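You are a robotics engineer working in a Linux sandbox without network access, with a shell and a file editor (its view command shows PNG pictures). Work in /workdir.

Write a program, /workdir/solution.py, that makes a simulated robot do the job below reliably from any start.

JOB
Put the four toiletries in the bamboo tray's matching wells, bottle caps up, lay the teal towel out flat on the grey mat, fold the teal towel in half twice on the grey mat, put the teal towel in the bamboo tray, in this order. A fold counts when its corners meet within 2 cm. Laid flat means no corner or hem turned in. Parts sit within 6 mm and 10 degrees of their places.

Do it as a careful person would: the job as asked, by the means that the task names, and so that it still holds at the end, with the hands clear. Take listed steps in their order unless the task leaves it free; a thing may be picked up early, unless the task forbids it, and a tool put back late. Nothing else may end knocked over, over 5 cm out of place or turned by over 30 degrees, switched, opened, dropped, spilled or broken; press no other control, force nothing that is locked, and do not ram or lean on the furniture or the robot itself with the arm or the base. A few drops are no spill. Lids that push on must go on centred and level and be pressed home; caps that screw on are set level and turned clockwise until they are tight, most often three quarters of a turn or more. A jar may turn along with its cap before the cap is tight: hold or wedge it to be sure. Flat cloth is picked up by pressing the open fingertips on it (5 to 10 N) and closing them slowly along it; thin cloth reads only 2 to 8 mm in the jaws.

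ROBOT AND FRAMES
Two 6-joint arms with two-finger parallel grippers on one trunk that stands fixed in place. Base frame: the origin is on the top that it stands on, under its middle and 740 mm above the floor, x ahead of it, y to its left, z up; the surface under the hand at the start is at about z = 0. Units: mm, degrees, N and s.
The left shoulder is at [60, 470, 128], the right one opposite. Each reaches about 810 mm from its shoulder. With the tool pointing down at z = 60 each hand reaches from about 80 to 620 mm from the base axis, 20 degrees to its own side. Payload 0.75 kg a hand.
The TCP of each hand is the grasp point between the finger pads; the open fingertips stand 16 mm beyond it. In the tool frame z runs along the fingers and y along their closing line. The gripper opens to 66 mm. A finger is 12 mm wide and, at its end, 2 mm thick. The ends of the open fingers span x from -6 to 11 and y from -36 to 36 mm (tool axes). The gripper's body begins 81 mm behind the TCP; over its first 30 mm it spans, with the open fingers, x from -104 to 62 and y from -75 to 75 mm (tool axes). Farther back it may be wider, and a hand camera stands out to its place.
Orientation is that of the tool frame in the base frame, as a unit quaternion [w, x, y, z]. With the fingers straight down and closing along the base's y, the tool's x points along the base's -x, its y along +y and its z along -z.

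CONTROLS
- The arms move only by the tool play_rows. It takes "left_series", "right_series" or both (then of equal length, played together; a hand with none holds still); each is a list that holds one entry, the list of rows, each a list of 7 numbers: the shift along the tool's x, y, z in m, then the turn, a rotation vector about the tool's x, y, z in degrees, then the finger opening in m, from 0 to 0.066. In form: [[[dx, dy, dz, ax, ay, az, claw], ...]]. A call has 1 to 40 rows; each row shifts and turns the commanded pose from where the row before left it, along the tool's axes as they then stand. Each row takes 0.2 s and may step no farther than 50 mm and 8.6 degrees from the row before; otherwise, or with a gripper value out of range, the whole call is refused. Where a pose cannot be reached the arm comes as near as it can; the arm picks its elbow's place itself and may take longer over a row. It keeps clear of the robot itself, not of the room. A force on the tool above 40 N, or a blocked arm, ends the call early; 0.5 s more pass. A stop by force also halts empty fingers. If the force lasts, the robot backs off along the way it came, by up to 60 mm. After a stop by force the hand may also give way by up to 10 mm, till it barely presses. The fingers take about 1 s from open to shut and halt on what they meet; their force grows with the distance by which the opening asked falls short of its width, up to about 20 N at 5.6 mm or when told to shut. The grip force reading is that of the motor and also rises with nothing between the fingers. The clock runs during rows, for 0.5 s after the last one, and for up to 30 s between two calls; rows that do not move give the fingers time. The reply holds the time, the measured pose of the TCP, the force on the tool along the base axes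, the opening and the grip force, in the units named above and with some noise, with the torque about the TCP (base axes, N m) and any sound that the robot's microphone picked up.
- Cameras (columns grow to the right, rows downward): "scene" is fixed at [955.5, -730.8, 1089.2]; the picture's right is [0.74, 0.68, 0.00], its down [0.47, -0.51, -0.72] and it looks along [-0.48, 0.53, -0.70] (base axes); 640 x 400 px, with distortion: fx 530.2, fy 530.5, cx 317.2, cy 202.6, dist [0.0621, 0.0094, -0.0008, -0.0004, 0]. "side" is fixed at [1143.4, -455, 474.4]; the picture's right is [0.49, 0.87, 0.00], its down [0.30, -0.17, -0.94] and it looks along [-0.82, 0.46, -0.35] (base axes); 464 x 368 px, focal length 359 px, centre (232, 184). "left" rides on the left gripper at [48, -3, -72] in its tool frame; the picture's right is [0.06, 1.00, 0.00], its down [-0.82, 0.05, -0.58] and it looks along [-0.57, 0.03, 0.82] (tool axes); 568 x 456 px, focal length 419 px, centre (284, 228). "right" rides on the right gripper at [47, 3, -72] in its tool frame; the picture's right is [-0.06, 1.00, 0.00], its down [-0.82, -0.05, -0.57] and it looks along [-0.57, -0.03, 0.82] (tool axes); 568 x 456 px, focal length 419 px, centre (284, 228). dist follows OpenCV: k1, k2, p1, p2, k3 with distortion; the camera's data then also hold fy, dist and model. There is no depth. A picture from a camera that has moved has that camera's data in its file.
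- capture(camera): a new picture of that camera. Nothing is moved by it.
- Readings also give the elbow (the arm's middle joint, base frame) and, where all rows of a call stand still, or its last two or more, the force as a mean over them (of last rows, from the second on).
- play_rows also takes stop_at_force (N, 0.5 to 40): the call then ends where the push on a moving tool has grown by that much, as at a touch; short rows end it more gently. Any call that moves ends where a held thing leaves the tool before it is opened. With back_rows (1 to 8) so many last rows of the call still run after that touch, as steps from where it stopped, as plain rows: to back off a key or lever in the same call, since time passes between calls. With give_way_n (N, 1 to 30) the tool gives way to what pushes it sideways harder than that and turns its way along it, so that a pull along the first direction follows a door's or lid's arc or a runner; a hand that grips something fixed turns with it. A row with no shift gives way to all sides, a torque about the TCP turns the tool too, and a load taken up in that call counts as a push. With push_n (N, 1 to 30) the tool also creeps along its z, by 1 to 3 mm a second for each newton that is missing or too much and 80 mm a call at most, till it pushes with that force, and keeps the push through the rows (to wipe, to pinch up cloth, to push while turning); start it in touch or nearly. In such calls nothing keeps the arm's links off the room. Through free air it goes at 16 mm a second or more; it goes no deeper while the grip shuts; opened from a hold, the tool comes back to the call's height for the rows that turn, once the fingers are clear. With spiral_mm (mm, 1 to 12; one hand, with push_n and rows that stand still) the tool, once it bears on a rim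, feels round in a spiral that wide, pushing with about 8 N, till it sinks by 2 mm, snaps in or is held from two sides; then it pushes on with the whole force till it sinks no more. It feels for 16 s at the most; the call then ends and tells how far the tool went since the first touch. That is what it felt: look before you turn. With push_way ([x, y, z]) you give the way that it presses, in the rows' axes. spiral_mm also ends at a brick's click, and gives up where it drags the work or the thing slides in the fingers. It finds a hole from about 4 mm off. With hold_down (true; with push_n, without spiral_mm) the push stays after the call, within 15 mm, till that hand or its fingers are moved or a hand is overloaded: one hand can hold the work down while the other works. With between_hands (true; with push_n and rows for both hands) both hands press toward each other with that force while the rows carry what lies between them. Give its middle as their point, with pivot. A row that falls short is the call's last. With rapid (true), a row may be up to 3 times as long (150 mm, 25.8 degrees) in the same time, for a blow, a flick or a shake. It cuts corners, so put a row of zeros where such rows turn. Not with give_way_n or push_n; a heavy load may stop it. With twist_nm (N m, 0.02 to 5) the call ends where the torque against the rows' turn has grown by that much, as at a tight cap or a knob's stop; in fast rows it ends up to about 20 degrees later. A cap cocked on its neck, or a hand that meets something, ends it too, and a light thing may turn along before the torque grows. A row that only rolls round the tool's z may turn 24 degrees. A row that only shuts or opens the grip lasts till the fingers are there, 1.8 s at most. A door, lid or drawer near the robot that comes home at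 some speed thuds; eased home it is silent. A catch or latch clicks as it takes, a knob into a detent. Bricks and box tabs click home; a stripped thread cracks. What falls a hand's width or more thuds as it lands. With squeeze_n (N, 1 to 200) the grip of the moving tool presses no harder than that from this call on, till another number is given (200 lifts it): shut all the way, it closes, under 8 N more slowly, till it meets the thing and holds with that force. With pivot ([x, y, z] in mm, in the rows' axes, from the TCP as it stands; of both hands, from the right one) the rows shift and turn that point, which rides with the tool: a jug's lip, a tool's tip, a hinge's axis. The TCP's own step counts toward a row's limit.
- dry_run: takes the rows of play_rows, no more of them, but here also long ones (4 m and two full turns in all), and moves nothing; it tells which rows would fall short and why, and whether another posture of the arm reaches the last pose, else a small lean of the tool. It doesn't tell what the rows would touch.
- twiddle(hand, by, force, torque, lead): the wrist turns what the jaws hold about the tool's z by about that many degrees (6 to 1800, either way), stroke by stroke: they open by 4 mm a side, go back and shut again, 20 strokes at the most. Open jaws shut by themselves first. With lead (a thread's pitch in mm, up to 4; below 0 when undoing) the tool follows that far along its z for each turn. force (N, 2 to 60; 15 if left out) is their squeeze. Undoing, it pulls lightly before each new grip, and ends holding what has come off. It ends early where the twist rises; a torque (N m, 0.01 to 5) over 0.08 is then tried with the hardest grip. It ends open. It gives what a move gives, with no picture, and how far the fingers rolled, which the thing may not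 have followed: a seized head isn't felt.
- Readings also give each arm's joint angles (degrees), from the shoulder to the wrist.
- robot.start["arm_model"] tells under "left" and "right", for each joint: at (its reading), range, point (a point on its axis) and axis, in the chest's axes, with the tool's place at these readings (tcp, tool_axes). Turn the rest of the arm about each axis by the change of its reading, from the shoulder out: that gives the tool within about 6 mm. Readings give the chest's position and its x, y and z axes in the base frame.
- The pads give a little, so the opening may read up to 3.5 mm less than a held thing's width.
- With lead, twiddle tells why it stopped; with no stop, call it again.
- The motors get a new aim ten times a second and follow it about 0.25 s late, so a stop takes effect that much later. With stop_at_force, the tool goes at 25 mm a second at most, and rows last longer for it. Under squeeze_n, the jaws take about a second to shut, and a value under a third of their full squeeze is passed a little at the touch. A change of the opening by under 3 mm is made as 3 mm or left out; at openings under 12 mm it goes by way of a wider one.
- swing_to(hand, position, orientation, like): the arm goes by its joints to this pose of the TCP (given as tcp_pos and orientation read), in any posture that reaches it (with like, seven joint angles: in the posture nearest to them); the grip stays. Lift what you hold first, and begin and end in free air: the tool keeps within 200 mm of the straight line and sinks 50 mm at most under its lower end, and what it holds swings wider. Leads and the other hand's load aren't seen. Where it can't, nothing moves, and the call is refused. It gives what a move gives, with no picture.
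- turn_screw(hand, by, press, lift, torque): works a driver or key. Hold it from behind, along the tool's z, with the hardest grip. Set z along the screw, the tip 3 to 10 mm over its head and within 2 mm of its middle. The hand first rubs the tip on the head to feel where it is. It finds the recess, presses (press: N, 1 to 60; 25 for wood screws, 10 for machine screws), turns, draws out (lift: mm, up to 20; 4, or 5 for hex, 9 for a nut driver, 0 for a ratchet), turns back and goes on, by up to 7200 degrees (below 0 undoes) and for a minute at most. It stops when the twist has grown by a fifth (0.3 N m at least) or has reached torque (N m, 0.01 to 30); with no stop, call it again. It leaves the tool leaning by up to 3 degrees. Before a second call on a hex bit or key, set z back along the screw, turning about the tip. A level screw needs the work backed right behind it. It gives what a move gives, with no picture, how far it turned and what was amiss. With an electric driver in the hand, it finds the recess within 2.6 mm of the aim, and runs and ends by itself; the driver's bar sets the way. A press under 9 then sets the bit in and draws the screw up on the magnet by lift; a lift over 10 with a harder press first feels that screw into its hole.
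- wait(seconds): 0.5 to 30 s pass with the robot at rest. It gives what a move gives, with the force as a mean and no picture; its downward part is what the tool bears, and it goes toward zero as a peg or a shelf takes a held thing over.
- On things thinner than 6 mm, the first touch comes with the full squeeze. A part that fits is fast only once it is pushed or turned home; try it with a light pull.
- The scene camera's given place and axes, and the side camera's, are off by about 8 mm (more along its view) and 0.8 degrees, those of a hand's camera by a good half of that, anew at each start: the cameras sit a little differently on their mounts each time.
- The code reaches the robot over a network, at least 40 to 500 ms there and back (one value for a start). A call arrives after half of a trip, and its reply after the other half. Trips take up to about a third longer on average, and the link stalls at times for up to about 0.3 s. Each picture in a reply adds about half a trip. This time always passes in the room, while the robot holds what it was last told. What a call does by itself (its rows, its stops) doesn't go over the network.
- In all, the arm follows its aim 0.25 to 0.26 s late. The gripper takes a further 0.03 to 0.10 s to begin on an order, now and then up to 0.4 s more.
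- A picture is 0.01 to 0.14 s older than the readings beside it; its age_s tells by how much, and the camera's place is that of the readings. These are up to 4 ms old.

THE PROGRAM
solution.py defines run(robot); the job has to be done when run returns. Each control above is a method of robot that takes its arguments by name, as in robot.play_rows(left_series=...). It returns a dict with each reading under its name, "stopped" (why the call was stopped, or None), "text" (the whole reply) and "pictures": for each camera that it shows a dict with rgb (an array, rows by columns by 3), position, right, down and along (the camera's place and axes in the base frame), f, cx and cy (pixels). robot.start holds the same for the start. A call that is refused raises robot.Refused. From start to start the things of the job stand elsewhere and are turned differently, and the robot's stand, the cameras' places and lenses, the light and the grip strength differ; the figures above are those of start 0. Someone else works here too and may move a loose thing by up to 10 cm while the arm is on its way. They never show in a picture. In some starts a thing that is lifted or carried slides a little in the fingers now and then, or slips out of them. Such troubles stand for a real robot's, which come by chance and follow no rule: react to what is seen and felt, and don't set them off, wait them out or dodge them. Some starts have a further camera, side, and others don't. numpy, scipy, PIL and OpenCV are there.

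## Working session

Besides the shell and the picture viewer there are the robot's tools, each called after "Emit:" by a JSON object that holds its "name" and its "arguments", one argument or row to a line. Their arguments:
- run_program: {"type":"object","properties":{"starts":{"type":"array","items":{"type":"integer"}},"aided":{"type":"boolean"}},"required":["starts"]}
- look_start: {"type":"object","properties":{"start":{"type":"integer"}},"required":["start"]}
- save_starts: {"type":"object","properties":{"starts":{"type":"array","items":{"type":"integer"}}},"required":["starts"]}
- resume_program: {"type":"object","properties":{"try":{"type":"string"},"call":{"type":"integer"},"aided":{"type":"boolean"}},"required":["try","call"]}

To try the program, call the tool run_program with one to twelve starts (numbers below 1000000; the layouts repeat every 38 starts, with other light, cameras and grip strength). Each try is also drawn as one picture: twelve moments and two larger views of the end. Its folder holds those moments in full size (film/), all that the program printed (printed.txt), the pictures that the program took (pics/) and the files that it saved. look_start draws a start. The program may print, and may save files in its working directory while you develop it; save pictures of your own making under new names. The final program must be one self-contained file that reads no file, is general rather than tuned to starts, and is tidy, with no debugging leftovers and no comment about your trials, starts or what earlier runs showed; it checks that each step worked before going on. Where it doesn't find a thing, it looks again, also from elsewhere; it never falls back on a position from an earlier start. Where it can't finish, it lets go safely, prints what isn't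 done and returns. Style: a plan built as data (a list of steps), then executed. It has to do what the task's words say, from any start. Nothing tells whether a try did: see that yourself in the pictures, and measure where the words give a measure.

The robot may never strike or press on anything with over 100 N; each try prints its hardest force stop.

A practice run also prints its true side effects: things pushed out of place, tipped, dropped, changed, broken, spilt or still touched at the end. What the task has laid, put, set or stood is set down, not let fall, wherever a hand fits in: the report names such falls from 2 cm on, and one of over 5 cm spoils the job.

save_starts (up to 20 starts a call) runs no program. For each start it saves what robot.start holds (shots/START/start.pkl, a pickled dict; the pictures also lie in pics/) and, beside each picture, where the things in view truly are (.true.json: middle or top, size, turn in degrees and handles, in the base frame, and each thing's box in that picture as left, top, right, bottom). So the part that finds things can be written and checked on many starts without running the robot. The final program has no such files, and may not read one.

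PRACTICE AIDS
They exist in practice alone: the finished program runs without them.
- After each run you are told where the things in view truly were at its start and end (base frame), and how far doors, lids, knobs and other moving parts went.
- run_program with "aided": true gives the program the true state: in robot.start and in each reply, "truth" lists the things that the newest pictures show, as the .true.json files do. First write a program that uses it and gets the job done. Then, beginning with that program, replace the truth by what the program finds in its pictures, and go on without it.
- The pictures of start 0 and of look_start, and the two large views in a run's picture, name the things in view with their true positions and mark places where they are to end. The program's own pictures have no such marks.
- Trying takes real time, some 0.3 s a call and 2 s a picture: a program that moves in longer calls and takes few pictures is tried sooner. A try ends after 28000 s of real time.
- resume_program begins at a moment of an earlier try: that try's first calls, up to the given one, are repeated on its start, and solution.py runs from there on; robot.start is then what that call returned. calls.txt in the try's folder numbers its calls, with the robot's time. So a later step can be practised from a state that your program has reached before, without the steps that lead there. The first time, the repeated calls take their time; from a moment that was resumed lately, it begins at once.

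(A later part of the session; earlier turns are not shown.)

```bash
cd /workdir && wc -l src/*.py && cat src/80_cloth.py
```

```text
   109 src/10_head.py
   245 src/20_arm.py
   186 src/30_view.py
   161 src/40_survey.py
    98 src/50_things.py
   182 src/55_see_things.py
   374 src/60_toiletries.py
   124 src/70_see_towel.py
   243 src/80_cloth.py
   234 src/85_towel.py
    64 src/90_plan.py
  2020 total


# ---------------------------------------------------------------- handling cloth

PINCH_PUSH = 7.0
PINCH_BEARING = 9.0, 19.0  # as read, with the joints' friction
LEAST_GAP = 2.0
CORNER_INSET = 38.0
# For one, two and four layers: the pinch's inset from the hem, its height, opening and tilt, and the least gap of a hold.
HEM_PINCHES = {1: (15, 1, 44, 0, LEAST_GAP), 2: (17, 2, 48, 7, 4.0), 4: (22, 7, 59, 14, 7.5)}
SCOOP_TILT, SCOOP_OPENING = 16.0, 25.0
SHAKE = [-50, 50, -50, 50, -50, 0]  # in time with the swing of the hanging towel
SIDE = {"left": 1, "right": -1}


@dataclass
class Pinch:
    """Where the fingertips come down, the heading across their closing line, and how wide they stand."""
    point: np.ndarray
    yaw: float
    opening: float
    tilt: tuple = (0.0, 0.0, 0.0)  # a rotation vector that sets one finger lower
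    play: tuple = (0,)  # by how much the yaw may be off
    later: list = ()  # stations that the hand has to take with this hold


def corner_pinch(corner, later=()):
    """A pinch across a corner's bisector; its yaw points out of the cloth."""
    return Pinch(corner.point + CORNER_INSET * corner.inward, heading(-corner.inward), 50.0, play=(0, -15, 15, -30, 30), later=later)


def tip_pinch(corner, later):
    """A pinch along a corner's bisector, from which the cloth hangs as a flat sheet."""
    return Pinch(corner.point + 34 * corner.inward, heading(-corner.inward) + 90, 44.0, play=(0, -15, 15, -30, 30), later=later)


def hem_pinch(hem, inward, layers):
    """A pinch with one finger just outside a point on a hem, set a little lower, and the other on the cloth."""
    inset, height, opening, tilt, _ = HEM_PINCHES[layers]
    across = np.cross(inward, UP)
    return Pinch(hem + inset * inward + UP * height, heading(across), opening, tilt * across)


@dataclass
class Move:
    """Pinches, each with its later stations; the towel may be shaken at the first of these and hangs at rest at the second."""
    name: str
    pinches: dict
    way: int = 0
    shake: bool = False
    most_gap: float = OPEN


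class Hands:
    """Pinches, carries and lets go of cloth. A station is (fingertips' position, yaw of the pinch[, tilt of the tool])."""

    def __init__(self, rig, survey, toiletries):
        self.rig, self.survey, self.toiletries, self.arms = rig, survey, toiletries, rig.arms
        self.holds = {}  # for each hand that holds cloth, how far the tool's yaw is from its pinch's
        self.least_gap = LEAST_GAP

    @property
    def free(self):
        return [hand for hand in HANDS if hand not in self.holds]

    def tool_at(self, hand, station, offset):
        position, yaw, *tilt = station
        return self.arms[hand].leant(position, turn(np.sum(tilt + [np.zeros(3)], axis=0)) @ pointing(yaw + offset))

    def room(self, tool):
        """How far the hand's body is from the toiletries, the tray and the wall."""
        return clearance(carry(tool, BODY_POINTS), self.toiletries.things, self.survey.tray)

    def best_hold(self, hand, pinch):
        """The tool's pose for a pinch and its yaw's offset: with a level closing line, and free to go on to the later stations."""
        arm, options = self.arms[hand], []
        for flip, play in itertools.product((0, 180), pinch.play):
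            try:
                later = [self.tool_at(hand, station, flip + play) for station in pinch.later]
            except Failed:
                continue
            for lean in sorted(range(-36, 37, 6), key=abs):
                wanted = turn(pinch.tilt) @ pointing(pinch.yaw + flip + play, lean)
                try:
                    tool = arm.leant(pinch.point, wanted, most=8)
                except Failed:
                    continue
                rolls = np.degrees([arm.solve(each)[5] for each in [tool] + later])
                room = min(self.room(each) for each in [tool] + later)
                if room > 2 and np.abs(np.diff(rolls)).max(initial=0) < 170:
                    cost = (0.3 * abs(lean) + 170 * abs(tool[2, 1] - wanted[2, 1]) + 0.3 * abs(play) + 0.03 * np.abs(rolls).max()
                            + max(0, np.abs(rolls).max() - 150) + max(0, 15 - room))
                    options.append((cost, tool, flip + play))
        if not options:
            raise Failed(f"the {hand} hand cannot take the towel at {pinch.point.round()}")
        return min(options, key=lambda option: option[0])[1:]

    def can_take(self, pinches):
        """Whether the hands reach some pinches and their later stations without meeting."""
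        try:
            ways = {hand: itertools.repeat(self.rest(hand)) for hand in HANDS}
            for hand, pinch in pinches.items():
                tool, offset = self.best_hold(hand, pinch)
                ways[hand] = [tool] + [self.tool_at(hand, station, offset) for station in pinch.later]
        except Failed:
            return False
        return all(self.rig.room_between({hand: self.arms[hand].solve(tool) for hand, tool in zip(HANDS, tools)}) > 12 for tools in zip(*ways.values()))

    def rest(self, hand):
        """Where a hand keeps out of the other's way and out of the scene camera's view of the mat."""
        return self.arms[hand].leant([220, SIDE[hand] * 440, 220], pointing())

    def move(self, ways, **options):
        stopped = self.rig.move(ways, **options)
        if stopped:
            raise Failed(stopped)

    def travel(self, goals, openings):
        """Takes the empty hands to poses or to their rest, over the towel and the toiletries."""
        ways = {}
        for hand in self.free:
            arm = self.arms[hand]
            goal = goals[hand] if hand in goals else self.rest(hand)
            ways[hand] = [arm.raised(tool, max(OVER_THINGS, (tool @ TIP)[2, 3])) for tool in (arm.pose, goal)] + [goal]
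        if ways:
            self.move(ways, speed=230, openings=openings, rest=1)

    def take(self, pinches, layers=1):
        """Presses the open fingertips on the cloth, closes them slowly, lifts them a little and checks that they hold it."""
        holds = {hand: self.best_hold(hand, pinch) for hand, pinch in pinches.items()}
        tools = {hand: tool for hand, (tool, _) in holds.items()}
        note("pinch", *[f"{hand} {(tool @ TIP)[:3, 3].round()} {tool[:3, 2].round(2)} {holds[hand][1]}" for hand, tool in tools.items()])

        def over(height):
            return {hand: self.arms[hand].raised(tool, (tool @ TIP)[2, 3] + height) for hand, tool in tools.items()}

        self.travel(over(40), {hand: pinch.opening for hand, pinch in pinches.items()})
        self.move(over(12), speed=80)
        self.holds.update({hand: offset for hand, (_, offset) in holds.items()})
        self.move(tools, speed=40, push=PINCH_PUSH, rest=1)
        note("pressed", *[self.arms[hand].pose[:3, 3] - tool[:3, 3] for hand, tool in tools.items()])
        for hand in tools:
            if layers == 4:
                self.scoop(hand, pinches[hand])
            self.shut(hand)
        self.move(over(18), speed=60)
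        note("gaps", *[self.arms[hand].gap for hand in tools])
        self.least_gap = HEM_PINCHES[layers][-1]
        self.check_holds()

    def bear_down(self, hand):
        """Presses anew, and harder each time, until the fingertips bear on the cloth as they should."""
        arm = self.arms[hand]
        for push in PINCH_PUSH * np.array([1, 1.6, 2.2]):
            if arm.gap < 14 or PINCH_BEARING[0] < arm.bearing < (PINCH_BEARING[1] if push == PINCH_PUSH else np.inf):
                break
            self.rig.press([hand], push)

    def scoop(self, hand, pinch):
        """Tilts the hand further as it closes, so that the outer finger stays on the mat and gets under the lowest layer."""
        arm = self.arms[hand]
        self.bear_down(hand)
        note("scoop", arm.tip[:3, 3] - pinch.point, arm.bearing)
        tip = pose(turn(SCOOP_TILT * unit(pinch.tilt)) @ arm.tip[:3, :3], arm.tip[:3, 3] + 3 * np.cross(UP, unit(pinch.tilt)))
        if self.rig.move({hand: tip @ inverse(TIP)}, push=arm.push or PINCH_PUSH, openings={hand: SCOOP_OPENING}):
            arm.opening = min(OPEN, arm.gap)
        note("scooped", arm.tip[:3, 3] - pinch.point, arm.bearing, arm.gap)

    def shut(self, hand):
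        """Closes the fingers along the cloth, going on where its giving way ends a call early."""
        arm = self.arms[hand]
        for _ in range(5):
            self.bear_down(hand)
            note("shut", hand, arm.gap, arm.bearing)
            stopped = arm.opening > 16 and self.rig.grip({hand: 12}, (arm.opening - 12) / 40)
            if not (stopped or self.rig.grip({hand: 0})):
                return
            arm.opening = min(OPEN, arm.gap)
        raise Failed("the fingers do not close on the towel")

    def check_holds(self):
        for hand in self.holds:
            if self.arms[hand].gap < self.least_gap:
                raise Failed(f"the {hand} hand has no hold on the towel")

    def lead(self, stations, speed=120.0):
        """Carries the cloth through stations, as many for each hand, and checks that it is still held."""
        self.move({hand: [self.tool_at(hand, station, self.holds[hand]) for station in way] for hand, way in stations.items()}, speed=speed, rest=1)
        self.check_holds()

    def hang_and_lay(self, move):
        self.take(move.pinches)
        if any(self.arms[hand].gap > move.most_gap for hand in move.pinches):
            raise Failed("the fingers hold more than one layer")
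        ways = {}
        for hand, pinch in move.pinches.items():
            arm, (position, yaw, *_) = self.arms[hand], pinch.later[0]
            roll = arm.solve(self.tool_at(hand, pinch.later[0], self.holds[hand]))[5] - arm.joints[5]
            turned = wrapped(yaw - pinch.yaw + arm.sense * np.degrees(roll)) - arm.sense * np.degrees(roll)  # the way that the wrist can go
            ways[hand] = [(at_height((pinch.point + position) / 2, 0.55 * position[2]), yaw - turned / 2), (position, yaw)]
        self.lead(ways, speed=150)
        if move.shake:
            self.lead({hand: [(np.add(position, [swing, 0, 0]), yaw) for swing in SHAKE] for hand, (_, (position, yaw)) in ways.items()}, speed=235)
        self.lead({hand: pinch.later[1:2] for hand, pinch in move.pinches.items()})
        self.rig.robot.wait(seconds=0.5)
        note("hanging", truth_now(self.rig))
        self.lead({hand: pinch.later[2:] for hand, pinch in move.pinches.items()})
        self.let_go(list(move.pinches), away=(20 * move.way, 0, 0))

    def let_go(self, hands, opening=40.0, away=(0.0, 0.0, 0.0)):
        """Opens the fingers, draws them out of the cloth and lifts them."""
        self.rig.grip({hand: opening for hand in hands}, 0.4)
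        ways = {}
        for hand in hands:
            self.holds.pop(hand)
            arm = self.arms[hand]
            out = arm.raised(shifted(arm.pose, away), arm.tip[2, 3] + 35)
            ways[hand] = [out, arm.raised(out, max(OVER_THINGS, arm.tip[2, 3] + 50))]
        self.move(ways, speed=80)

    def put_down(self):
        """Lowers whatever the hands still hold onto the table, well clear of the tray, and lets go of it."""
        holding = [hand for hand in self.holds if self.arms[hand].gap >= LEAST_GAP and self.arms[hand].tip[2, 3] > 45]
        empty = [hand for hand in self.holds if hand not in holding]
        if empty:
            self.let_go(empty, OPEN)
        if holding:
            self.travel({}, {})
            ways = {}
            for hand in holding:
                arm = self.arms[hand]
                spot = np.clip(arm.tip[:3, 3], [280, -450, 0], [460, self.survey.mat_place[1] + (60 if len(holding) == 1 else 200), 400])
                ways[hand] = [arm.leant(at_height(spot, z), pointing(heading(-arm.pose[:3, 0]))) for z in (spot[2], 30)]
            self.rig.move(ways, speed=120)
            self.let_go(holding, OPEN)

    def strip(self, hand):
        """Frees a finger on which the cloth has caught: over the mat, it rises until the cloth's weight pulls it off."""
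        self.holds[hand] = 0
        self.travel({}, {})
        self.holds.pop(hand)
        spots = [self.survey.mat[:3, 3] + [-50 + swing, SIDE[hand] * 30, z] for swing, z in [(0, 250), (0, 400)] + [(swing, 400) for swing in SHAKE]]
        self.move({hand: [self.arms[hand].leant(spot, pointing()) for spot in spots]}, speed=200)
```

```bash
cd /workdir && cat src/85_towel.py src/90_plan.py
```

```text
# ---------------------------------------------------------------- laying out, folding and packing the towel

DRAW_OUT = [([265, 30, 470], 30), ([240, 110, 505], 30), ([277, -15, 395], 30), ([353, -265, 170], 15), ([385, -370, 62], 15), ([402, -425, 20], 15)]
FETCH = [(-60, 0, 470), (-50, -20, 380), (40, 100, 20)]  # from the mat's middle
FIRST_ARC = [(0.15, 65, 0), (0.5, 95, 0), (0.82, 70, 0), (1, 22, 20)]  # share of the way, height, tilt
SECOND_ARC = [(0.1, 80, 2), (0.3, 135, 6), (0.5, 150, 10), (0.7, 125, 14), (0.87, 75, 17), (1, 30, 20)]
INTO_BAY = [(100, -60, 290, 0), (118, 0, 220, 0), (112, 0, 178, 0), (-12, 0, 65, 15), (-58, 0, 32, 20)]  # from the bay's middle; tilt
FOUR_LAYERS = 10.7  # the least gap that shows them all to be in the fingers


class Towel:
    """Lays the towel out on the mat, folds it and puts it in the tray."""

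    def __init__(self, rig, survey, toiletries):
        self.rig, self.survey, self.toiletries, self.arms = rig, survey, toiletries, rig.arms
        self.hands = Hands(rig, survey, toiletries)
        self.views = []  # how the towel was seen since it was last touched
        self.last = Move("", {})  # the last move that was made to open it up
        self.failed = []  # the moves that have failed since
        self.widest, self.spreads = 0.0, []  # how far spreading has opened the towel, and which ways it was spread since to no gain
        self.thin_holds = 0

    # ------------------------------------------------------------ looking

    def look(self):
        """Views from the scene camera and from the free hands, which go to where they see the towel best."""
        try:
            points = Outline([self.rig.look("scene")], things=self.toiletries.things).points
        except Failed:
            points = carry(self.survey.mat, [[-140, -450, 0], [140, 400, 0]])
        x = np.clip(points[:, 0].min() - 20, 170, 330)
        ys = {"left": np.clip(points[:, 1].max() - 80, 100, 500), "right": np.clip(points[:, 1].min() + 80, -500, -160)}
        free = self.hands.free
        self.hands.travel({hand: self.arms[hand].leant([x, ys[hand], 250], pointing()) for hand in free}, {hand: OPEN for hand in free})
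        scene = self.rig.look("scene")
        for hand in free:
            below = scene.project(self.arms[hand].tip[:3, 3] + box_points([-30, -40, -70], [30, 40, -20], 10))
            note("caught?", hand, np.mean((scene.at(tealness(scene), below) > TEAL) & scene.inside(below))) if np.any(scene.at(tealness(scene), below) > TEAL) else 0
            if np.mean((scene.at(tealness(scene), below) > TEAL) & scene.inside(below)) > 0.15 and not self.hands.holds:
                self.hands.strip(hand)
                raise Failed("the towel has caught on a finger")
        views = [scene] + [self.rig.look(hand) for hand in free]
        note("look", truth_note(Outline(views, things=self.toiletries.things)))
        return views

    def outline(self, z=LAYER / 2):
        self.views = self.views or self.look()
        return Outline(self.views, z, self.toiletries.things)

    def outline_to_act_on(self, z=LAYER / 2):
        outline, self.views = self.outline(z), []
        return outline

    @property
    def bay(self):
        return self.survey.tray @ pose(np.eye(3), at_height(TOWEL_BAY, 0))

    def is_flat(self):
        outline = self.outline()
        return outline.open > 0.93 and outline.is_oblong((265, 301), (400, 436), 20, 16) and outline.lies_within(self.survey.mat, MAT_SIZE)

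    def is_folded_once(self):
        return self.outline(LAYER).is_oblong((122, 150), (400, 434), 16, 20)

    def is_folded_twice(self):
        outline = self.outline(2 * LAYER)
        return outline.is_oblong((126, 162), (182, 220), 16, 24) and outline.lies_within(self.survey.mat, MAT_SIZE)

    def is_packed(self):
        outline = self.outline(TRAY_FLOOR + 2 * LAYER)
        return outline.lies_within(self.bay, np.add(TOWEL_BAY_SIZE, 10)) and outline.is_oblong((178, 224), (124, 164), 18, 26)

    # ------------------------------------------------------------ laying it flat

    def open_up(self):
        """Makes the most promising move that the hands can reach toward laying the towel flat on the mat."""
        outline = self.outline_to_act_on()
        if outline.open > self.widest + (0.03 if outline.open > 0.85 else 0.08):
            self.widest, self.spreads = outline.open, []
        moves = [move for _, move in sorted([*self.by_long_edge(outline), *self.by_diagonal(outline)], key=lambda pair: -pair[0])]
        moves += self.by_corner(outline)
        move = next((move for most in (2, 4) for move in moves if self.failures(move) < most and self.hands.can_take(move.pinches)), None)
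        if move is None:
            raise Failed("the towel is out of reach")
        note("MOVE", move.name)
        self.failed.append(move)
        self.hands.hang_and_lay(move)
        self.last, self.failed = move, []
        self.widest, self.spreads = (self.widest, self.spreads + [move.way]) if move.way else (0, [])

    def failures(self, move):
        """How often the same move has just failed."""
        return sum(move.pinches.keys() == other.pinches.keys() and all(length(pinch.point - other.pinches[hand].point) < 25 for hand, pinch in move.pinches.items())
                   for other in self.failed)

    def by_long_edge(self, outline):
        """Moves, with their promise, that hang the towel up by an uncovered long edge and spread it on the mat."""
        after_diagonal = len(self.last.pinches) == 2 and not self.last.way
        for left, right in itertools.permutations([corner for corner in outline.corners() if corner.angle < 128], 2):
            chord = left.point - right.point
            square = [corner.square and (corner.edges @ unit(way * chord)).max() > 0.88 for corner, way in ((left, -1), (right, 1))]
            if not ((315 if outline.open > 0.7 else 365) < length(chord) < 440 and chord[1] > 0 and any(square)):
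                continue
            if all(square) and length(chord) < 375:
                square = [abs(a.angle - 90) < abs(b.angle - 90) for a, b in ((left, right), (right, left))]
            move, share = self.spread(outline, (left, right), square), outline.edge_share(left.point, right.point)
            note("edge", left.point[:2], right.point[:2], [round(c.angle) for c in (left, right)], [int(f) for f in square], move.way, share)
            if share > (0.5 if after_diagonal else 0.7) and self.spreads.count(move.way) < (3 if outline.open > 0.88 else 1):
                odd = abs(length(chord) - TOWEL_SIZE[1]) / 200 + min(abs(corner.angle - 90) for corner in (left, right)) / 40
                yield share + 0.3 * sum(square) - 0.3 * (move.way == self.last.way) - odd, move

    def spread(self, outline, corners, square):
        """The move by the edge between a left and a right corner, away from the robot (way 1) or toward it. Held by its hem, the towel hangs straight."""
        leftward, missing = unit(corners[0].point - corners[1].point), TOWEL_SIZE[1] - length(corners[0].point - corners[1].point)
        way = int(np.sign(np.cross(leftward, outline.middle - corners[0].point)[2]))
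        slack = np.clip(missing, 0, 15) * (missing < 45)
        x, y = self.survey.mat_place[:2]
        end = x - 10 + way * (TOWEL_SIZE[0] / 2 - 20)
        start = min(end - way * 340, 560)
        path = [(350, 310, 0), (start, 300, 0), (start + 10 * way, 262, 0), (end - 60 * way, 35, 15), (end, 8, 20)]
        pinches = {}
        for hand, corner, free, other in zip(HANDS, corners, square, square[::-1]):
            if free or outline.open > 0.68:
                pinch, yaw = hem_pinch(*outline.hem(corner, -SIDE[hand] * leftward, 22 if free else 50), 1), 90 * way
            else:
                pinch, yaw = corner_pinch(corner), SIDE[hand] * (90 - 45 * way)
            inset = SIDE[hand] * (corner.point - pinch.point) @ leftward + (missing - slack) * (0.5 if free == other else other)
            pinch.later = [([x, y + SIDE[hand] * (TOWEL_SIZE[1] / 2 - inset), z], yaw, [0, way * tilt, 0]) for x, z, tilt in path]
            pinches[hand] = pinch
        return Move(f"spread {way} {[round(length(pinches[h].point - c.point)) for h, c in zip(HANDS, corners)]}", pinches, way, shake=outline.open < 0.88)

    def by_diagonal(self, outline):
        """Moves, with their promise, that hang the drawn-out towel up by two opposite corners, so that the other two come to lie free."""
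        y = self.survey.mat_place[1] - 50
        for left, right in itertools.permutations(outline.corners(), 2):
            chord = left.point - right.point
            if length(chord) > 455 and chord[1] > 0 and len(self.last.pinches) < 2:
                apart = min(length(chord), length(TOWEL_SIZE)) - CORNER_INSET * (right.inward - left.inward) @ unit(chord) - 4
                path = [(300, 300), (160, 300), (450, 40), (500, 12)]
                pinches = {hand: corner_pinch(corner, [([x, y + SIDE[hand] * apart / 2, z], SIDE[hand] * 90) for x, z in path])
                           for hand, corner in zip(HANDS, (left, right))}
                yield length(chord) / 380 - 0.5 * (outline.open > 0.68), Move("diagonal", pinches)

    def by_corner(self, outline):
        """Moves that hang the towel from one corner and draw it out at full length, so that a true corner trails, or that fetch it from the left."""
        def promise(corner):
            drawn = length(corner.point - DRAW_OUT[-1][0]) if len(self.last.pinches) == 1 else 0
            return 0.15 * drawn - abs(corner.angle - 85) - 3 * corner.blunt

        corners = sorted(outline.corners(widest=160), key=promise, reverse=True)
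        choosy = len(self.failed) < 2
        moves = [Move("draw", {"right": tip_pinch(corner, DRAW_OUT)}, most_gap=7 if choosy else OPEN) for corner in corners]
        moves.sort(key=lambda move: choosy and self.failures(move))
        for corner in corners:
            pinch = tip_pinch(corner, [])
            pinch.later = [(spot, pinch.yaw) for spot in [at_height(pinch.point, 470), *self.survey.mat[:3, 3] + FETCH]]
            pinch.point[2] = TRAY_FLOOR
            moves.append(Move("fetch", {"left": pinch}))
        return moves

    # ------------------------------------------------------------ folding and packing

    def arc(self, start, end, pinch, heights):
        """Stations over which a hem is turned over from start to end, with the fingers pointing ever more back at the fold."""
        across = np.cross(unit(at_height(end - start, 0)), UP)
        turned = wrapped(heading(across) - pinch.yaw)
        return [(at_height(start + share * (end - start), z), pinch.yaw + share * turned, pinch.tilt, -tilt * across) for share, z, tilt in heights]

    def fold_along(self):
        """Lays the far long edge on the near one, with a hand at either end. Pinching drags the towel a little, so they look again on the way."""
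        near_right, far_right, far_left, near_left = (corner.point for corner in self.outline_to_act_on().quad()[0])
        leftward = unit(far_left + near_left - far_right - near_right)
        inward = np.cross(UP, leftward)
        pinches = {"left": hem_pinch(far_left - 20 * leftward, inward, 1), "right": hem_pinch(far_right + 20 * leftward, inward, 1)}

        def aim(hand, corner):
            pinches[hand].later = self.arc(pinches[hand].point, corner + (5 - 20 * SIDE[hand]) * leftward - 28 * inward, pinches[hand], FIRST_ARC)

        corners = {hand: (near_left + near_right + SIDE[hand] * TOWEL_SIZE[1] * leftward) / 2 for hand in HANDS}
        for hand, near in zip(HANDS, (near_left, near_right)):
            corners[hand] += ((near - corners[hand]) @ inward - 17) * inward
            aim(hand, corners[hand])
        self.hands.take(pinches)
        outward = {hand: -SIDE[hand] * 12 * inward for hand in HANDS}  # a lean that brings the near corner into the hand's view
        self.hands.lead({hand: pinch.later[:-2] + [(*pinch.later[-2], outward[hand])] for hand, pinch in pinches.items()}, speed=100)
        for hand in HANDS:
            found = Outline([self.rig.look(hand)]).corner_near(corners[hand], 30)
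            note("near", hand, corners[hand][:2], found[:2], tw() and np.array(tw()["own_corners"]).astype(int).tolist())
            aim(hand, found)
        self.hands.lead({hand: pinch.later[-1:] for hand, pinch in pinches.items()}, speed=60)
        note("held", truth_now(self.rig), *[self.arms[hand].tip[:3, 3] for hand in HANDS])
        self.hands.let_go(HANDS, 40, 15 * inward)

    def fold_across(self):
        """Draws the strip to the right, till its left end is within the right hand's reach, and lays its right end on that."""
        near_right, _, _, near_left = (corner.point for corner in self.outline_to_act_on(LAYER).quad()[0])
        inward = unit(near_left - near_right)
        aside = 68 * np.cross(inward, UP)
        pinch = hem_pinch(near_right + aside, inward, 2)
        drawn = max(20, near_left[1] - 60) * inward
        start = at_height(pinch.point - drawn, 25)
        pinch.later = self.arc(start, near_left - drawn + aside - 48 * inward, pinch, SECOND_ARC)
        self.hands.take({"right": pinch}, layers=2)
        self.hands.lead({"right": [(start, pinch.yaw, pinch.tilt)]}, speed=80)
        near_left = self.outline_to_act_on(LAYER).corner_near(near_left - drawn)
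        self.hands.travel({}, {})
        inward = unit(at_height(near_left + aside - start, 0))
        stations = self.arc(start, near_left + 68 * np.cross(inward, UP) - 35 * inward, pinch, SECOND_ARC)
        self.hands.lead({"right": stations[:-1]}, speed=100)
        self.hands.lead({"right": stations[-1:]}, speed=60)
        note("held", truth_now(self.rig), self.arms["right"].tip[:3, 3], near_left)
        self.hands.let_go(["right"], 44, 18 * inward)

    def pack(self):
        """Hangs the folded towel by its open end and lays it down in the tray's bay, the fold first."""
        self.toiletries.look_round(SEARCH_VIEWS[0])
        self.views = []
        near_right, far_right, far_left, near_left = (corner.point for corner in self.outline_to_act_on(2 * LAYER).quad()[0])
        inward = unit(near_right + far_right - near_left - far_left)
        pinch = hem_pinch(near_left + 68 * np.cross(UP, inward), inward, 4)
        yaw = self.survey.tray_place[2] - 90
        pinch.later = [(pinch.point + 40 * inward + 110 * UP, pinch.yaw), (pinch.point + 90 * inward + 270 * UP, pinch.yaw)]
        pinch.later += [(carry(self.bay, [x, y, z]), yaw, tilt * along(yaw)) for x, y, z, tilt in INTO_BAY]
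        self.hands.take({"left": pinch}, layers=4)
        if self.arms["left"].gap < FOUR_LAYERS and self.thin_holds < 2:
            self.thin_holds += 1
            raise Failed("the fingers do not hold all the layers")
        self.hands.lead({"left": pinch.later[:4]}, speed=100)
        self.rig.robot.wait(seconds=0.5)
        self.hands.lead({"left": pinch.later[4:]}, speed=70)
        note("held", truth_now(self.rig))
        self.hands.let_go(["left"], 50, -15 * self.bay[:3, 0])


# ---------------------------------------------------------------- the plan

@dataclass
class Step:
    """An action that is tried until its check holds, and how to let go if it fails. One that follows starts from the result of the step before."""
    name: str
    act: Callable
    is_done: Callable
    let_go: Callable
    tries: int
    follows: bool = False


def make_plan(rig):
    survey = Survey(rig)
    toiletries = Toiletries(rig, survey)
    towel = Towel(rig, survey, toiletries)
    put_down = towel.hands.put_down
    return [Step("find the mat and the tray", survey.measure, survey.is_sound, put_down, 3),
            Step("put the toiletries in their wells", toiletries.move_one, toiletries.are_in, toiletries.release, 14),
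            Step("lay the towel out flat on the mat", towel.open_up, towel.is_flat, put_down, 36),
            Step("fold the towel in half", towel.fold_along, towel.is_folded_once, put_down, 7, follows=True),
            Step("fold the towel in half again", towel.fold_across, towel.is_folded_twice, put_down, 7, follows=True),
            Step("put the towel in the tray", towel.pack, towel.is_packed, put_down, 7, follows=True),
            Step("leave the toiletries in their wells", toiletries.move_one, toiletries.are_still_in, toiletries.release, 4)]


def execute(plan):
    """Works through the steps, going back where a result has come undone; gives the steps that are not done."""
    index = 0
    while index < len(plan):
        step = plan[index]
        try:
            if step.is_done():
                print("done:", step.name)
                note("DONE", step.name, step_note(plan))
                index += 1
                continue
            if step.follows and not plan[index - 1].is_done():
                print("to do again:", plan[index - 1].name)
                note("BACK", plan[index - 1].name)
                index -= 1
                continue
            if step.tries > 0:
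                step.act()
        except Failed as failure:
            print(f"{step.name}: {failure}")
            note("FAILED", failure)
            try:
                step.let_go()
            except Failed as further:
                print(f"letting go: {further}")
                note("FAILED again", further)
        if step.tries == 0:
            break
        step.tries -= 1
    return plan[index:]


def run(robot):
    left = execute(make_plan(Rig(robot)))
    print("not done: " + "; ".join(step.name for step in left) if left else "the job is done")
```

```bash
cd /workdir && cat src/10_head.py src/20_arm.py && cat dev/exp_k1.py && cat dev/exp_full.py
```

```text
"""Packs a bamboo tray: four toiletries go into their wells, then a towel is laid flat, folded twice and put in.

Lengths are in mm. Angles given as plain numbers are in degrees; joint vectors are in radians.
Poses are 4 x 4 matrices in the base frame unless their name says otherwise.
"""
import itertools
from dataclasses import dataclass
from functools import cached_property
from typing import Callable

import cv2
import numpy as np
from scipy import ndimage
from scipy.optimize import least_squares, minimize
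from scipy.spatial import KDTree
from scipy.spatial.distance import cdist
from scipy.spatial.transform import Rotation

HANDS = ("left", "right")
UP = np.array([0.0, 0.0, 1.0])


class Failed(Exception):
    """A step could not be done."""


# ---------------------------------------------------------------- geometry

def spin(axis, angle):
    """Rotation by an angle in radians about axis 0, 1 or 2."""
    c, s = np.cos(angle), np.sin(angle)
    i, j = (axis + 1) % 3, (axis + 2) % 3
    matrix = np.eye(3)
    matrix[i, i], matrix[i, j], matrix[j, i], matrix[j, j] = c, -s, s, c
    return matrix


def turn(degrees):
    """Rotation matrix of a rotation vector."""
    return cv2.Rodrigues(np.radians(np.asarray(degrees, float)))[0]


def turn_of(matrix):
    """Rotation vector of a rotation matrix."""
    return np.degrees(Rotation.from_matrix(matrix).as_rotvec())


def pose(rotation, position):
    matrix = np.eye(4)
    matrix[:3, :3], matrix[:3, 3] = rotation, position
    return matrix


def inverse(frame):
    return pose(frame[:3, :3].T, -frame[:3, :3].T @ frame[:3, 3])


def nudge(six):
    """Pose of a shift and a rotation vector."""
    return pose(turn(six[3:6]), six[:3])


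def flat_pose(x, y, yaw):
    return pose(spin(2, np.radians(yaw)), [x, y, 0.0])


def shifted(frame, by):
    return pose(frame[:3, :3], frame[:3, 3] + by)


def carry(frame, points):
    """Points given in a frame, in that frame's parent."""
    return np.asarray(points, float) @ frame[:3, :3].T + frame[:3, 3]


def blend(a, b, share):
    return pose(a[:3, :3] @ turn(share * turn_of(a[:3, :3].T @ b[:3, :3])), a[:3, 3] + share * (b[:3, 3] - a[:3, 3]))


def length(vector):
    return np.linalg.norm(vector, axis=-1)


def unit(vector):
    return vector / np.maximum(length(vector), 1e-9)[..., None]


def heading(vector):
    return np.degrees(np.arctan2(vector[1], vector[0]))


def along(degrees):
    """Level unit vector with this heading."""
    return np.array([np.cos(np.radians(degrees)), np.sin(np.radians(degrees)), 0.0])


def wrapped(degrees, period=360.0):
    return (degrees + period / 2) % period - period / 2


def at_height(point, z):
    return np.array([point[0], point[1], z], float)


def pointing(yaw=0.0, lean=0.0, toward=None):
    """Tool rotation: fingers down and turned by yaw, then leant so that they point toward a heading."""
    axis = along((yaw if toward is None else toward) - 90.0)
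    return turn(lean * axis) @ spin(2, np.radians(yaw)) @ np.diag([-1.0, 1.0, -1.0])


# ---------------------------------------------------------------- arms

UPPER_ARM = np.array([59.55, 0.0, 300.0])
FOREARM = 300.0
WRIST_TO_TCP = 199.75
FINGER_TIP = 16.0
OPEN = 66.0
JOINT_RANGE = np.radians([[-120, 120], [-30, 68], [6, 170], [-120, 120], [8, 124], [-171, 171]])
ROW_TIME = 0.2
STIFFNESS = np.array([300.0, 300.0, 280.0, 70.0, 70.0, 70.0])  # N m per radian
PALM = [[x, y, -96] for x in (-86, -42, 0, 44) for y in (-57, -19, 19, 57)] + [[52, 0, -75]]
TIP = pose(np.eye(3), [4.0, 0.0, FINGER_TIP])  # the middle between the fingertips, in the tool frame


class Arm:
    """Kinematics of one arm, with the errors of its readings and the lag of its soft joints."""

    def __init__(self, hand, start):
        self.hand = hand
        self.sense = -1.0 if hand == "left" else 1.0
        self.shoulder = np.add(start["arm_model"][hand]["point"][1], start["chest position"]).round()
        self.errors = np.zeros(18)  # joint zeros, then shift and turn of the camera's mount and of the arm's foot
        self.take(start)
        self.command, self.push, self.led = self.joints.copy(), 0.0, np.zeros(6)
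        self.opening = min(self.gap, OPEN)
        self.given_mount = inverse(self.read_pose) @ given_camera_pose(start["pictures"][hand])

    def take(self, reply):
        w, x, y, z = reply[self.hand + "_orientation"]
        self.read_pose = pose(Rotation.from_quat([x, y, z, w]).as_matrix(), reply[self.hand + "_tcp_pos"])
        self.gap, self.bearing = reply[self.hand + "_finger_gap"], reply[self.hand + "_wrist_force"][2]
        coarse = np.radians(np.delete(reply[self.hand + "_joint angles"], 2))
        slopes = np.column_stack([self.links(coarse + 1e-4 * axis)[2][:3, 3] - self.links(coarse)[2][:3, 3] for axis in np.eye(6)]) / 1e-4
        miss = self.read_pose[:3, 3] - self.links(coarse)[2][:3, 3]
        self.joints = coarse + slopes.T @ np.linalg.solve(slopes @ slopes.T + 200 ** 2 * np.eye(3), miss)  # the angles are read rounded

    def links(self, joints):
        """Elbow, wrist and tool pose as the motors would read them."""
        upper = spin(2, self.sense * joints[0]) @ spin(1, joints[1])
        fore = upper @ spin(1, joints[2])
        tool = fore @ spin(2, self.sense * joints[3]) @ spin(1, joints[4]) @ spin(2, self.sense * joints[5])
        elbow = self.shoulder + upper @ UPPER_ARM
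        wrist = elbow + fore[:, 2] * FOREARM
        return elbow, wrist, pose(tool, wrist + tool[:, 2] * WRIST_TO_TCP)

    def read_inverse(self, tool):
        """Joints, elbow up, at which the motors read this pose; None if it is too far."""
        wrist = tool[:3, 3] - tool[:3, 2] * WRIST_TO_TCP - self.shoulder
        upper, span = length(UPPER_ARM), length(wrist)
        cosine = (span ** 2 - upper ** 2 - FOREARM ** 2) / (2 * upper * FOREARM)
        if abs(cosine) > 1:
            return None
        bend, crank, swivel = np.arccos(cosine), np.arctan2(UPPER_ARM[0], UPPER_ARM[2]), np.arctan2(wrist[1], wrist[0])
        raised = np.arccos(wrist[2] / span) - np.arctan2(FOREARM * np.sin(bend), upper + FOREARM * cosine)
        rest = (spin(2, swivel) @ spin(1, raised + bend)).T @ tool[:3, :3]
        return np.array([self.sense * swivel, raised - crank, bend + crank, self.sense * np.arctan2(rest[1, 2], rest[0, 2]),
                         np.arccos(np.clip(rest[2, 2], -1, 1)), self.sense * np.arctan2(rest[2, 1], -rest[2, 0])])

    def foot(self, errors):
        pivot = pose(np.eye(3), at_height(self.shoulder, 0))
        return pivot @ nudge(errors[12:]) @ inverse(pivot)

    def true_pose(self, joints, errors=None):
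        errors = self.errors if errors is None else errors
        return self.foot(errors) @ self.links(joints + np.radians(errors[:6]))[2]

    def mount(self, errors=None):
        """The camera's pose in the tool frame."""
        return self.given_mount @ nudge((self.errors if errors is None else errors)[6:12])

    @property
    def pose(self):
        return self.true_pose(self.joints)

    @property
    def tip(self):
        return self.pose @ TIP

    def solve(self, tool):
        """Readings at which the tool truly has this pose; None if the arm cannot take it."""
        joints = self.read_inverse(inverse(self.foot(self.errors)) @ tool)
        if joints is None:
            return None
        joints = joints - np.radians(self.errors[:6])
        inside = np.all(joints > JOINT_RANGE[:, 0]) and np.all(joints < JOINT_RANGE[:, 1])
        return joints if inside and joints[2] > np.radians(22) else None

    def leant(self, position, rotation, most=90, spare=2):
        """The tool pose with the fingertips at a position and this rotation, leant to or from the shoulder as little as the arm needs."""
        axis = along(heading(np.subtract(position, self.shoulder)) - 90.0)
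        for lean in sorted(range(-most, most + 1, 2), key=abs):
            tools = [pose(turn((lean + more) * axis) @ rotation, position) @ inverse(TIP) for more in (0, -spare, spare)]
            if all(joints is not None and abs(joints[3]) < np.radians(95) for joints in map(self.solve, tools)):
                return tools[0]
        raise Failed(f"the {self.hand} hand cannot reach {np.round(position)}")

    def raised(self, tool, height):
        """A tool pose with its fingertips brought to a height."""
        return self.leant(at_height((tool @ TIP)[:3, 3], height), tool[:3, :3])

    def track(self, poses):
        """Readings along a way through poses: the fingertips go straight where they can, the tool turns as the joints do."""
        track = [self.joints]
        for tool in poses:
            first, last = track[-1], self.solve(tool)
            if last is None:
                raise Failed(f"the {self.hand} hand cannot reach {tool[:3, 3].round()}")
            shares = np.linspace(0, 1, 13)[1:]
            curved = [first + share * (last - first) for share in shares]
            start, end = (self.true_pose(first) @ TIP)[:3, 3], (tool @ TIP)[:3, 3]
            straight = [self.solve(pose(self.true_pose(joints)[:3, :3], start + share * (end - start)) @ inverse(TIP))
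                        for share, joints in zip(shares, curved)]
            track += straight if all(joints is not None and np.abs(joints - other).max() < 0.6
                                     for joints, other in zip(straight, curved)) else curved
        return np.array(track)

    def balls(self, joints):
        """Middles and radii of balls that fill the forearm and the hand."""
        elbow, wrist, tool = self.links(joints)
        spine = np.r_[np.linspace(elbow, wrist, 8), carry(tool, [[0, 0, -155], [0, 0, -110], [0, 0, -45], [0, 0, -10]])]
        return np.r_[spine, carry(tool, PALM)], np.r_[np.full(len(spine), 48.0), np.full(len(PALM), 24.0)]

    def softness(self, joints):
        """How far weight pulls each joint from its command, and how far friction lets it lag."""
        out = length((self.links(joints)[1] - self.shoulder)[:2])
        return np.radians([[0, 0.00235 * out, 0.47, 0, 0, 0], [0.14, 0.2 + 0.0014 * out, 0.48, 0.15, 0.28, 0.17]])

    def flex(self, joints, push):
        """How far beyond its reading each joint has to be commanded for the fingertips to push down with a force."""
        def height(values):
            return carry(self.links(values)[2], TIP[:3, 3])[2]
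        return np.array([height(joints) - height(joints + 1e-4 * axis) for axis in np.eye(6)]) * 10 * push / STIFFNESS

    def commands(self, path, push=0.0):
        """Joint commands that lead the soft joints, against weight and friction, along a path of readings."""
        sag, friction = self.softness(self.joints)
        lead = self.command - self.joints + sag - self.flex(self.joints, self.push)
        extra = np.zeros(6)  # how much more than expected a joint lags in the way that it was last led
        if self.push:
            lead = np.clip(lead, -friction, friction)
        else:
            surplus = lead - np.where(self.led, self.led * friction, np.clip(lead, -friction, friction))
            extra = np.clip(surplus / 2, -0.004, 0.004) * np.abs(self.led)
            self.command, lead = self.command - surplus + extra, lead - surplus + extra
        last, result = self.joints, []
        for index, joints in enumerate(path):
            sag, friction = self.softness(joints)
            low, high = -friction + extra * (self.led < 0), friction + extra * (self.led > 0)
            lead = np.clip(lead + 12 * (joints - last), low, high)
            result.append(joints - sag + lead + (self.flex(joints, push) if push and (self.push or index >= len(path) - 2) else 0))
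            last = joints
        self.push, self.led = push, (1.0 * (lead > high - 1e-4) - (lead < low + 1e-4)) * (push == 0)
        return result

    def stopped(self):
        """After a stop, the command holds the arm where it is."""
        self.command, self.push, self.led = self.joints - self.softness(self.joints)[0], 0.0, np.zeros(6)

    def rows(self, commands, openings):
        poses = [self.links(joints)[2] for joints in [self.command] + commands]
        steps = [inverse(a) @ b for a, b in zip(poses, poses[1:])]
        return [[float(v) for v in (*step[:3, 3] / 1000, *turn_of(step[:3, :3]), opening / 1000)]
                for step, opening in zip(steps, openings)]


class Rig:
    """Moves the two arms in true coordinates and takes pictures."""

    def __init__(self, robot):
        self.robot = robot
        self.arms = {hand: Arm(hand, robot.start) for hand in HANDS}
        self.scene_error = np.zeros(6)

    def take(self, reply):
        for arm in self.arms.values():
            arm.take(reply)
        return reply

    def move(self, ways, speed=200.0, openings=None, rest=0, push=0.0, **options):
        """Takes each hand through its poses (as many for each), in step; returns why it stopped, or None."""
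        tracks = {hand: self.arms[hand].track(way if isinstance(way, list) else [way]) for hand, way in ways.items()}
        self.keep_apart(tracks)
        tools = [[self.arms[hand].links(joints)[2] for joints in track] for hand, track in tracks.items()]
        times = np.max([[max(length(b[:3, 3] - a[:3, 3]) / speed, length(turn_of(a[:3, :3].T @ b[:3, :3])) / 34, 1e-6)
                         for a, b in zip(series, series[1:])] for series in tools], axis=0)
        times = np.r_[0, np.cumsum(times)]
        count = int(np.ceil(times[-1] / ROW_TIME + 1.2))
        pace = np.minimum(1, np.minimum(np.arange(count) + 1.0, count - np.arange(count) - 0.4) / 2)
        marks = np.r_[np.cumsum(pace) / pace.sum(), np.ones(rest)] * times[-1]
        paths = {hand: np.column_stack([np.interp(marks, times, column) for column in track.T]) for hand, track in tracks.items()}
        return self.play({hand: self.arms[hand].commands(path, push) for hand, path in paths.items()}, openings, **options)

    def room_between(self, joints):
        """The least distance between the two arms at these readings; an arm without any stands where it is."""
        (left, left_radii), (right, right_radii) = (arm.balls(joints.get(hand, arm.joints)) for hand, arm in self.arms.items())
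        return (cdist(left, right) - left_radii[:, None] - right_radii).min()

    def keep_apart(self, tracks):
        rooms = [self.room_between(dict(zip(tracks, joints))) for joints in list(zip(*tracks.values()))[::3]]
        if min(rooms) < min(rooms[0] - 1, 5):
            raise Failed("the arms would meet")

    def press(self, hands, push):
        """Bears down with a force on what the fingertips touch."""
        self.play({hand: self.arms[hand].commands([self.arms[hand].joints] * 2, push) for hand in hands})

    def play(self, commands, openings=None, **options):
        while True:
            long = [index for hand, series in commands.items() for index, row in enumerate(self.arms[hand].rows(series, np.zeros(len(series))))
                    if length(row[:3]) > 0.049 or length(row[3:6]) > 8.4]
            if not long:
                break
            commands = {hand: series[:long[0]] + [(([self.arms[hand].command] + series)[long[0]] + series[long[0]]) / 2] + series[long[0]:]
                        for hand, series in commands.items()}
        rows = {}
        for hand, series in commands.items():
            arm = self.arms[hand]
            final = (openings or {}).get(hand, arm.opening)
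            rows[hand] = arm.rows(series, np.linspace(arm.opening, final, len(series) + 1)[1:])
            arm.opening = final
        count = len(next(iter(rows.values())))
        for part in np.array_split(np.arange(count), int(np.ceil(count / 40))):
            series = {hand + "_series": [[rows[hand][i] for i in part]] for hand in rows}
            try:
                reply = self.take(self.robot.play_rows(**series, **options))
            except self.robot.Refused as refusal:
                raise Failed(f"a move was refused: {refusal}") from refusal
            stopped = reply["stopped"] or next((f"{name}: {reply[name]}" for name in reply if "out of reach" in name), None)
            for hand in rows:
                self.arms[hand].command = commands[hand][part[-1]]
            if stopped:
                for arm in self.arms.values():
                    arm.stopped()
                return stopped
        return None

    def grip(self, openings, seconds=0.2, **options):
        """Works the fingers while the arms stand still."""
        count = max(1, round(seconds / ROW_TIME))
        return self.play({hand: [self.arms[hand].command] * count for hand in openings}, openings, **options)

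    def look(self, camera):
        return View(self, camera, self.robot.capture(camera=camera)["pictures"][camera])

def pairs():
    C=twc(); d=np.linalg.norm(C[:,None,:2]-C[None,:,:2],axis=2); return d[np.triu_indices(4,1)].round().astype(int).tolist()
def step_note(plan): return f"pairs {pairs()}"
VARS=[('a28',28,0,0),('a35t',35,1,0),('a45',45,0,0),('a68s',68,0,1),('a45s',45,0,1),('a28s',28,0,1)]
def trial(T,name,a,turned,steep):
    g=T.rig; H=T.hands; T.views=[]
    o=T.outline_to_act_on(2*LAYER); Q=[c.point for c in o.quad()[0]]; m=np.median(twc(),axis=0); m[2]=0
    k=int(np.argmin([length(q-m) for q in Q])); C=Q[k]; nb=sorted([Q[k-1],Q[(k+1)%4]],key=lambda q:length(q-C))
    e0=unit(nb[0]-C); n=unit(Q[k-2]+nb[1]-C-nb[0]); e=np.cross(UP,n); sg=np.sign(e@e0); e=e*sg
    before=pairs(); quad_note(o)
    hem=o.points[np.argmin(length(o.points-C-a*e0))]
    def frame(C,e,n):
        P=C+a*e+26*n; h=unit(C+70*e+102*n-P); L=(C+140*e+205*n-P)@h; return P,h,L
    P,h,L=frame(C,e,n); ang=wrapped(heading(h)-heading(n))
    pinch=hem_pinch(hem,n,4)
    if turned: pinch=hem_pinch(hem-5*h,h,4)
    n2=np.array([1.,0,0]); e2=np.cross(UP,n2)*sg; C2=np.array([375.,20,0])-102*n2-70*e2
    P2,h2,L=frame(C2,e2,n2); cl,cl2=(h,h2) if turned else (n,n2); yaw=heading(np.cross(cl2,UP))
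    def lean(cl,share): return np.zeros(3) if turned else share*ang*cl   # fingers point along the hang line
    pinch.later=[(P+0.25*L*h+110*UP,pinch.yaw,lean(cl,0.5)),(P+0.6*L*h+(L+60)*UP,pinch.yaw,lean(cl,1))]
    path=[(L+15,L+60,0,1),(L+15,L+30,0,1),(L+9,L-6,0,1)]+([(45,78,25,0.4),(14,52,35,0.1),(12,24,40,0)] if steep else [(63,59,15,0.3),(17,26,20,0)])
    pinch.later+=[(P2+s*h2+z*UP,yaw,lean(cl2,sh),tilt*along(yaw)) for s,z,tilt,sh in path]
    H.take({'left':pinch},layers=4); gap=T.arms['left'].gap
    H.lead({'left':pinch.later[:4]},speed=100); g.robot.wait(seconds=0.5)
    snap(g,('scene',),'hang'); H.lead({'left':pinch.later[4:]},speed=70)
    snap(g,('scene',),'held'); held=twc()
    H.let_go(['left'],50,-15*cl2); g.look('scene')
    def rel(c): return np.c_[(c-C2)@n2,(c-C2)@e2,c[:,2]][np.argsort(twc()[:,2])].round().astype(int).tolist()
    dbg('TRIAL',name,'gap',gap,'before',max(before),'after',max(pairs()),'held',rel(held),'end',rel(twc()))
def run(robot):
    robot=Spy(robot); g=Rig(robot); robot.rig=g
    try:
        plan=make_plan(g); T=plan[2].act.__self__
        for s in plan:
            def act(f=s.act):
                if SPY.t>400: raise Over
                f()
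            s.act=act
        execute([plan[0]]+plan[2:5]); keep(g,T.survey,'folded.pkl')
        k0=int(abs(robot.start['pictures']['scene']['position'][0])*10)
        for k in range(6):
            if SPY.t>540: break
            try: trial(T,*VARS[(k0+k)%6])
            except Failed as f: dbg('FAILED',VARS[(k0+k)%6][0],f); T.hands.put_down()
        T.views=[]; quad_note(T.outline(2*LAYER))
    except Over: dbg('OVER')
    except Exception: dbg(_tb.format_exc())

def step_note(plan):
    T=plan[2].act.__self__; n=sum(1 for _ in open('dbg.txt') if 'DONE' in _)
    keep(T.rig,T.survey,'cal.pkl' if n==0 else f'step{n}.pkl',things=[(t.kind.name,t.pose) for t in T.toiletries.things])
    C=twc() if SPY.truth else None
    if C is None: return ''
    d=np.linalg.norm(C[:,None,:2]-C[None,:,:2],axis=2)
    return f"pairs {d[np.triu_indices(4,1)].round().astype(int).tolist()}"
def run(robot):
    robot=Spy(robot); g=Rig(robot); robot.rig=g
    try:
        left=execute(make_plan(g)); dbg('LEFT',[s.name for s in left])
    except Exception: dbg(_tb.format_exc())
```

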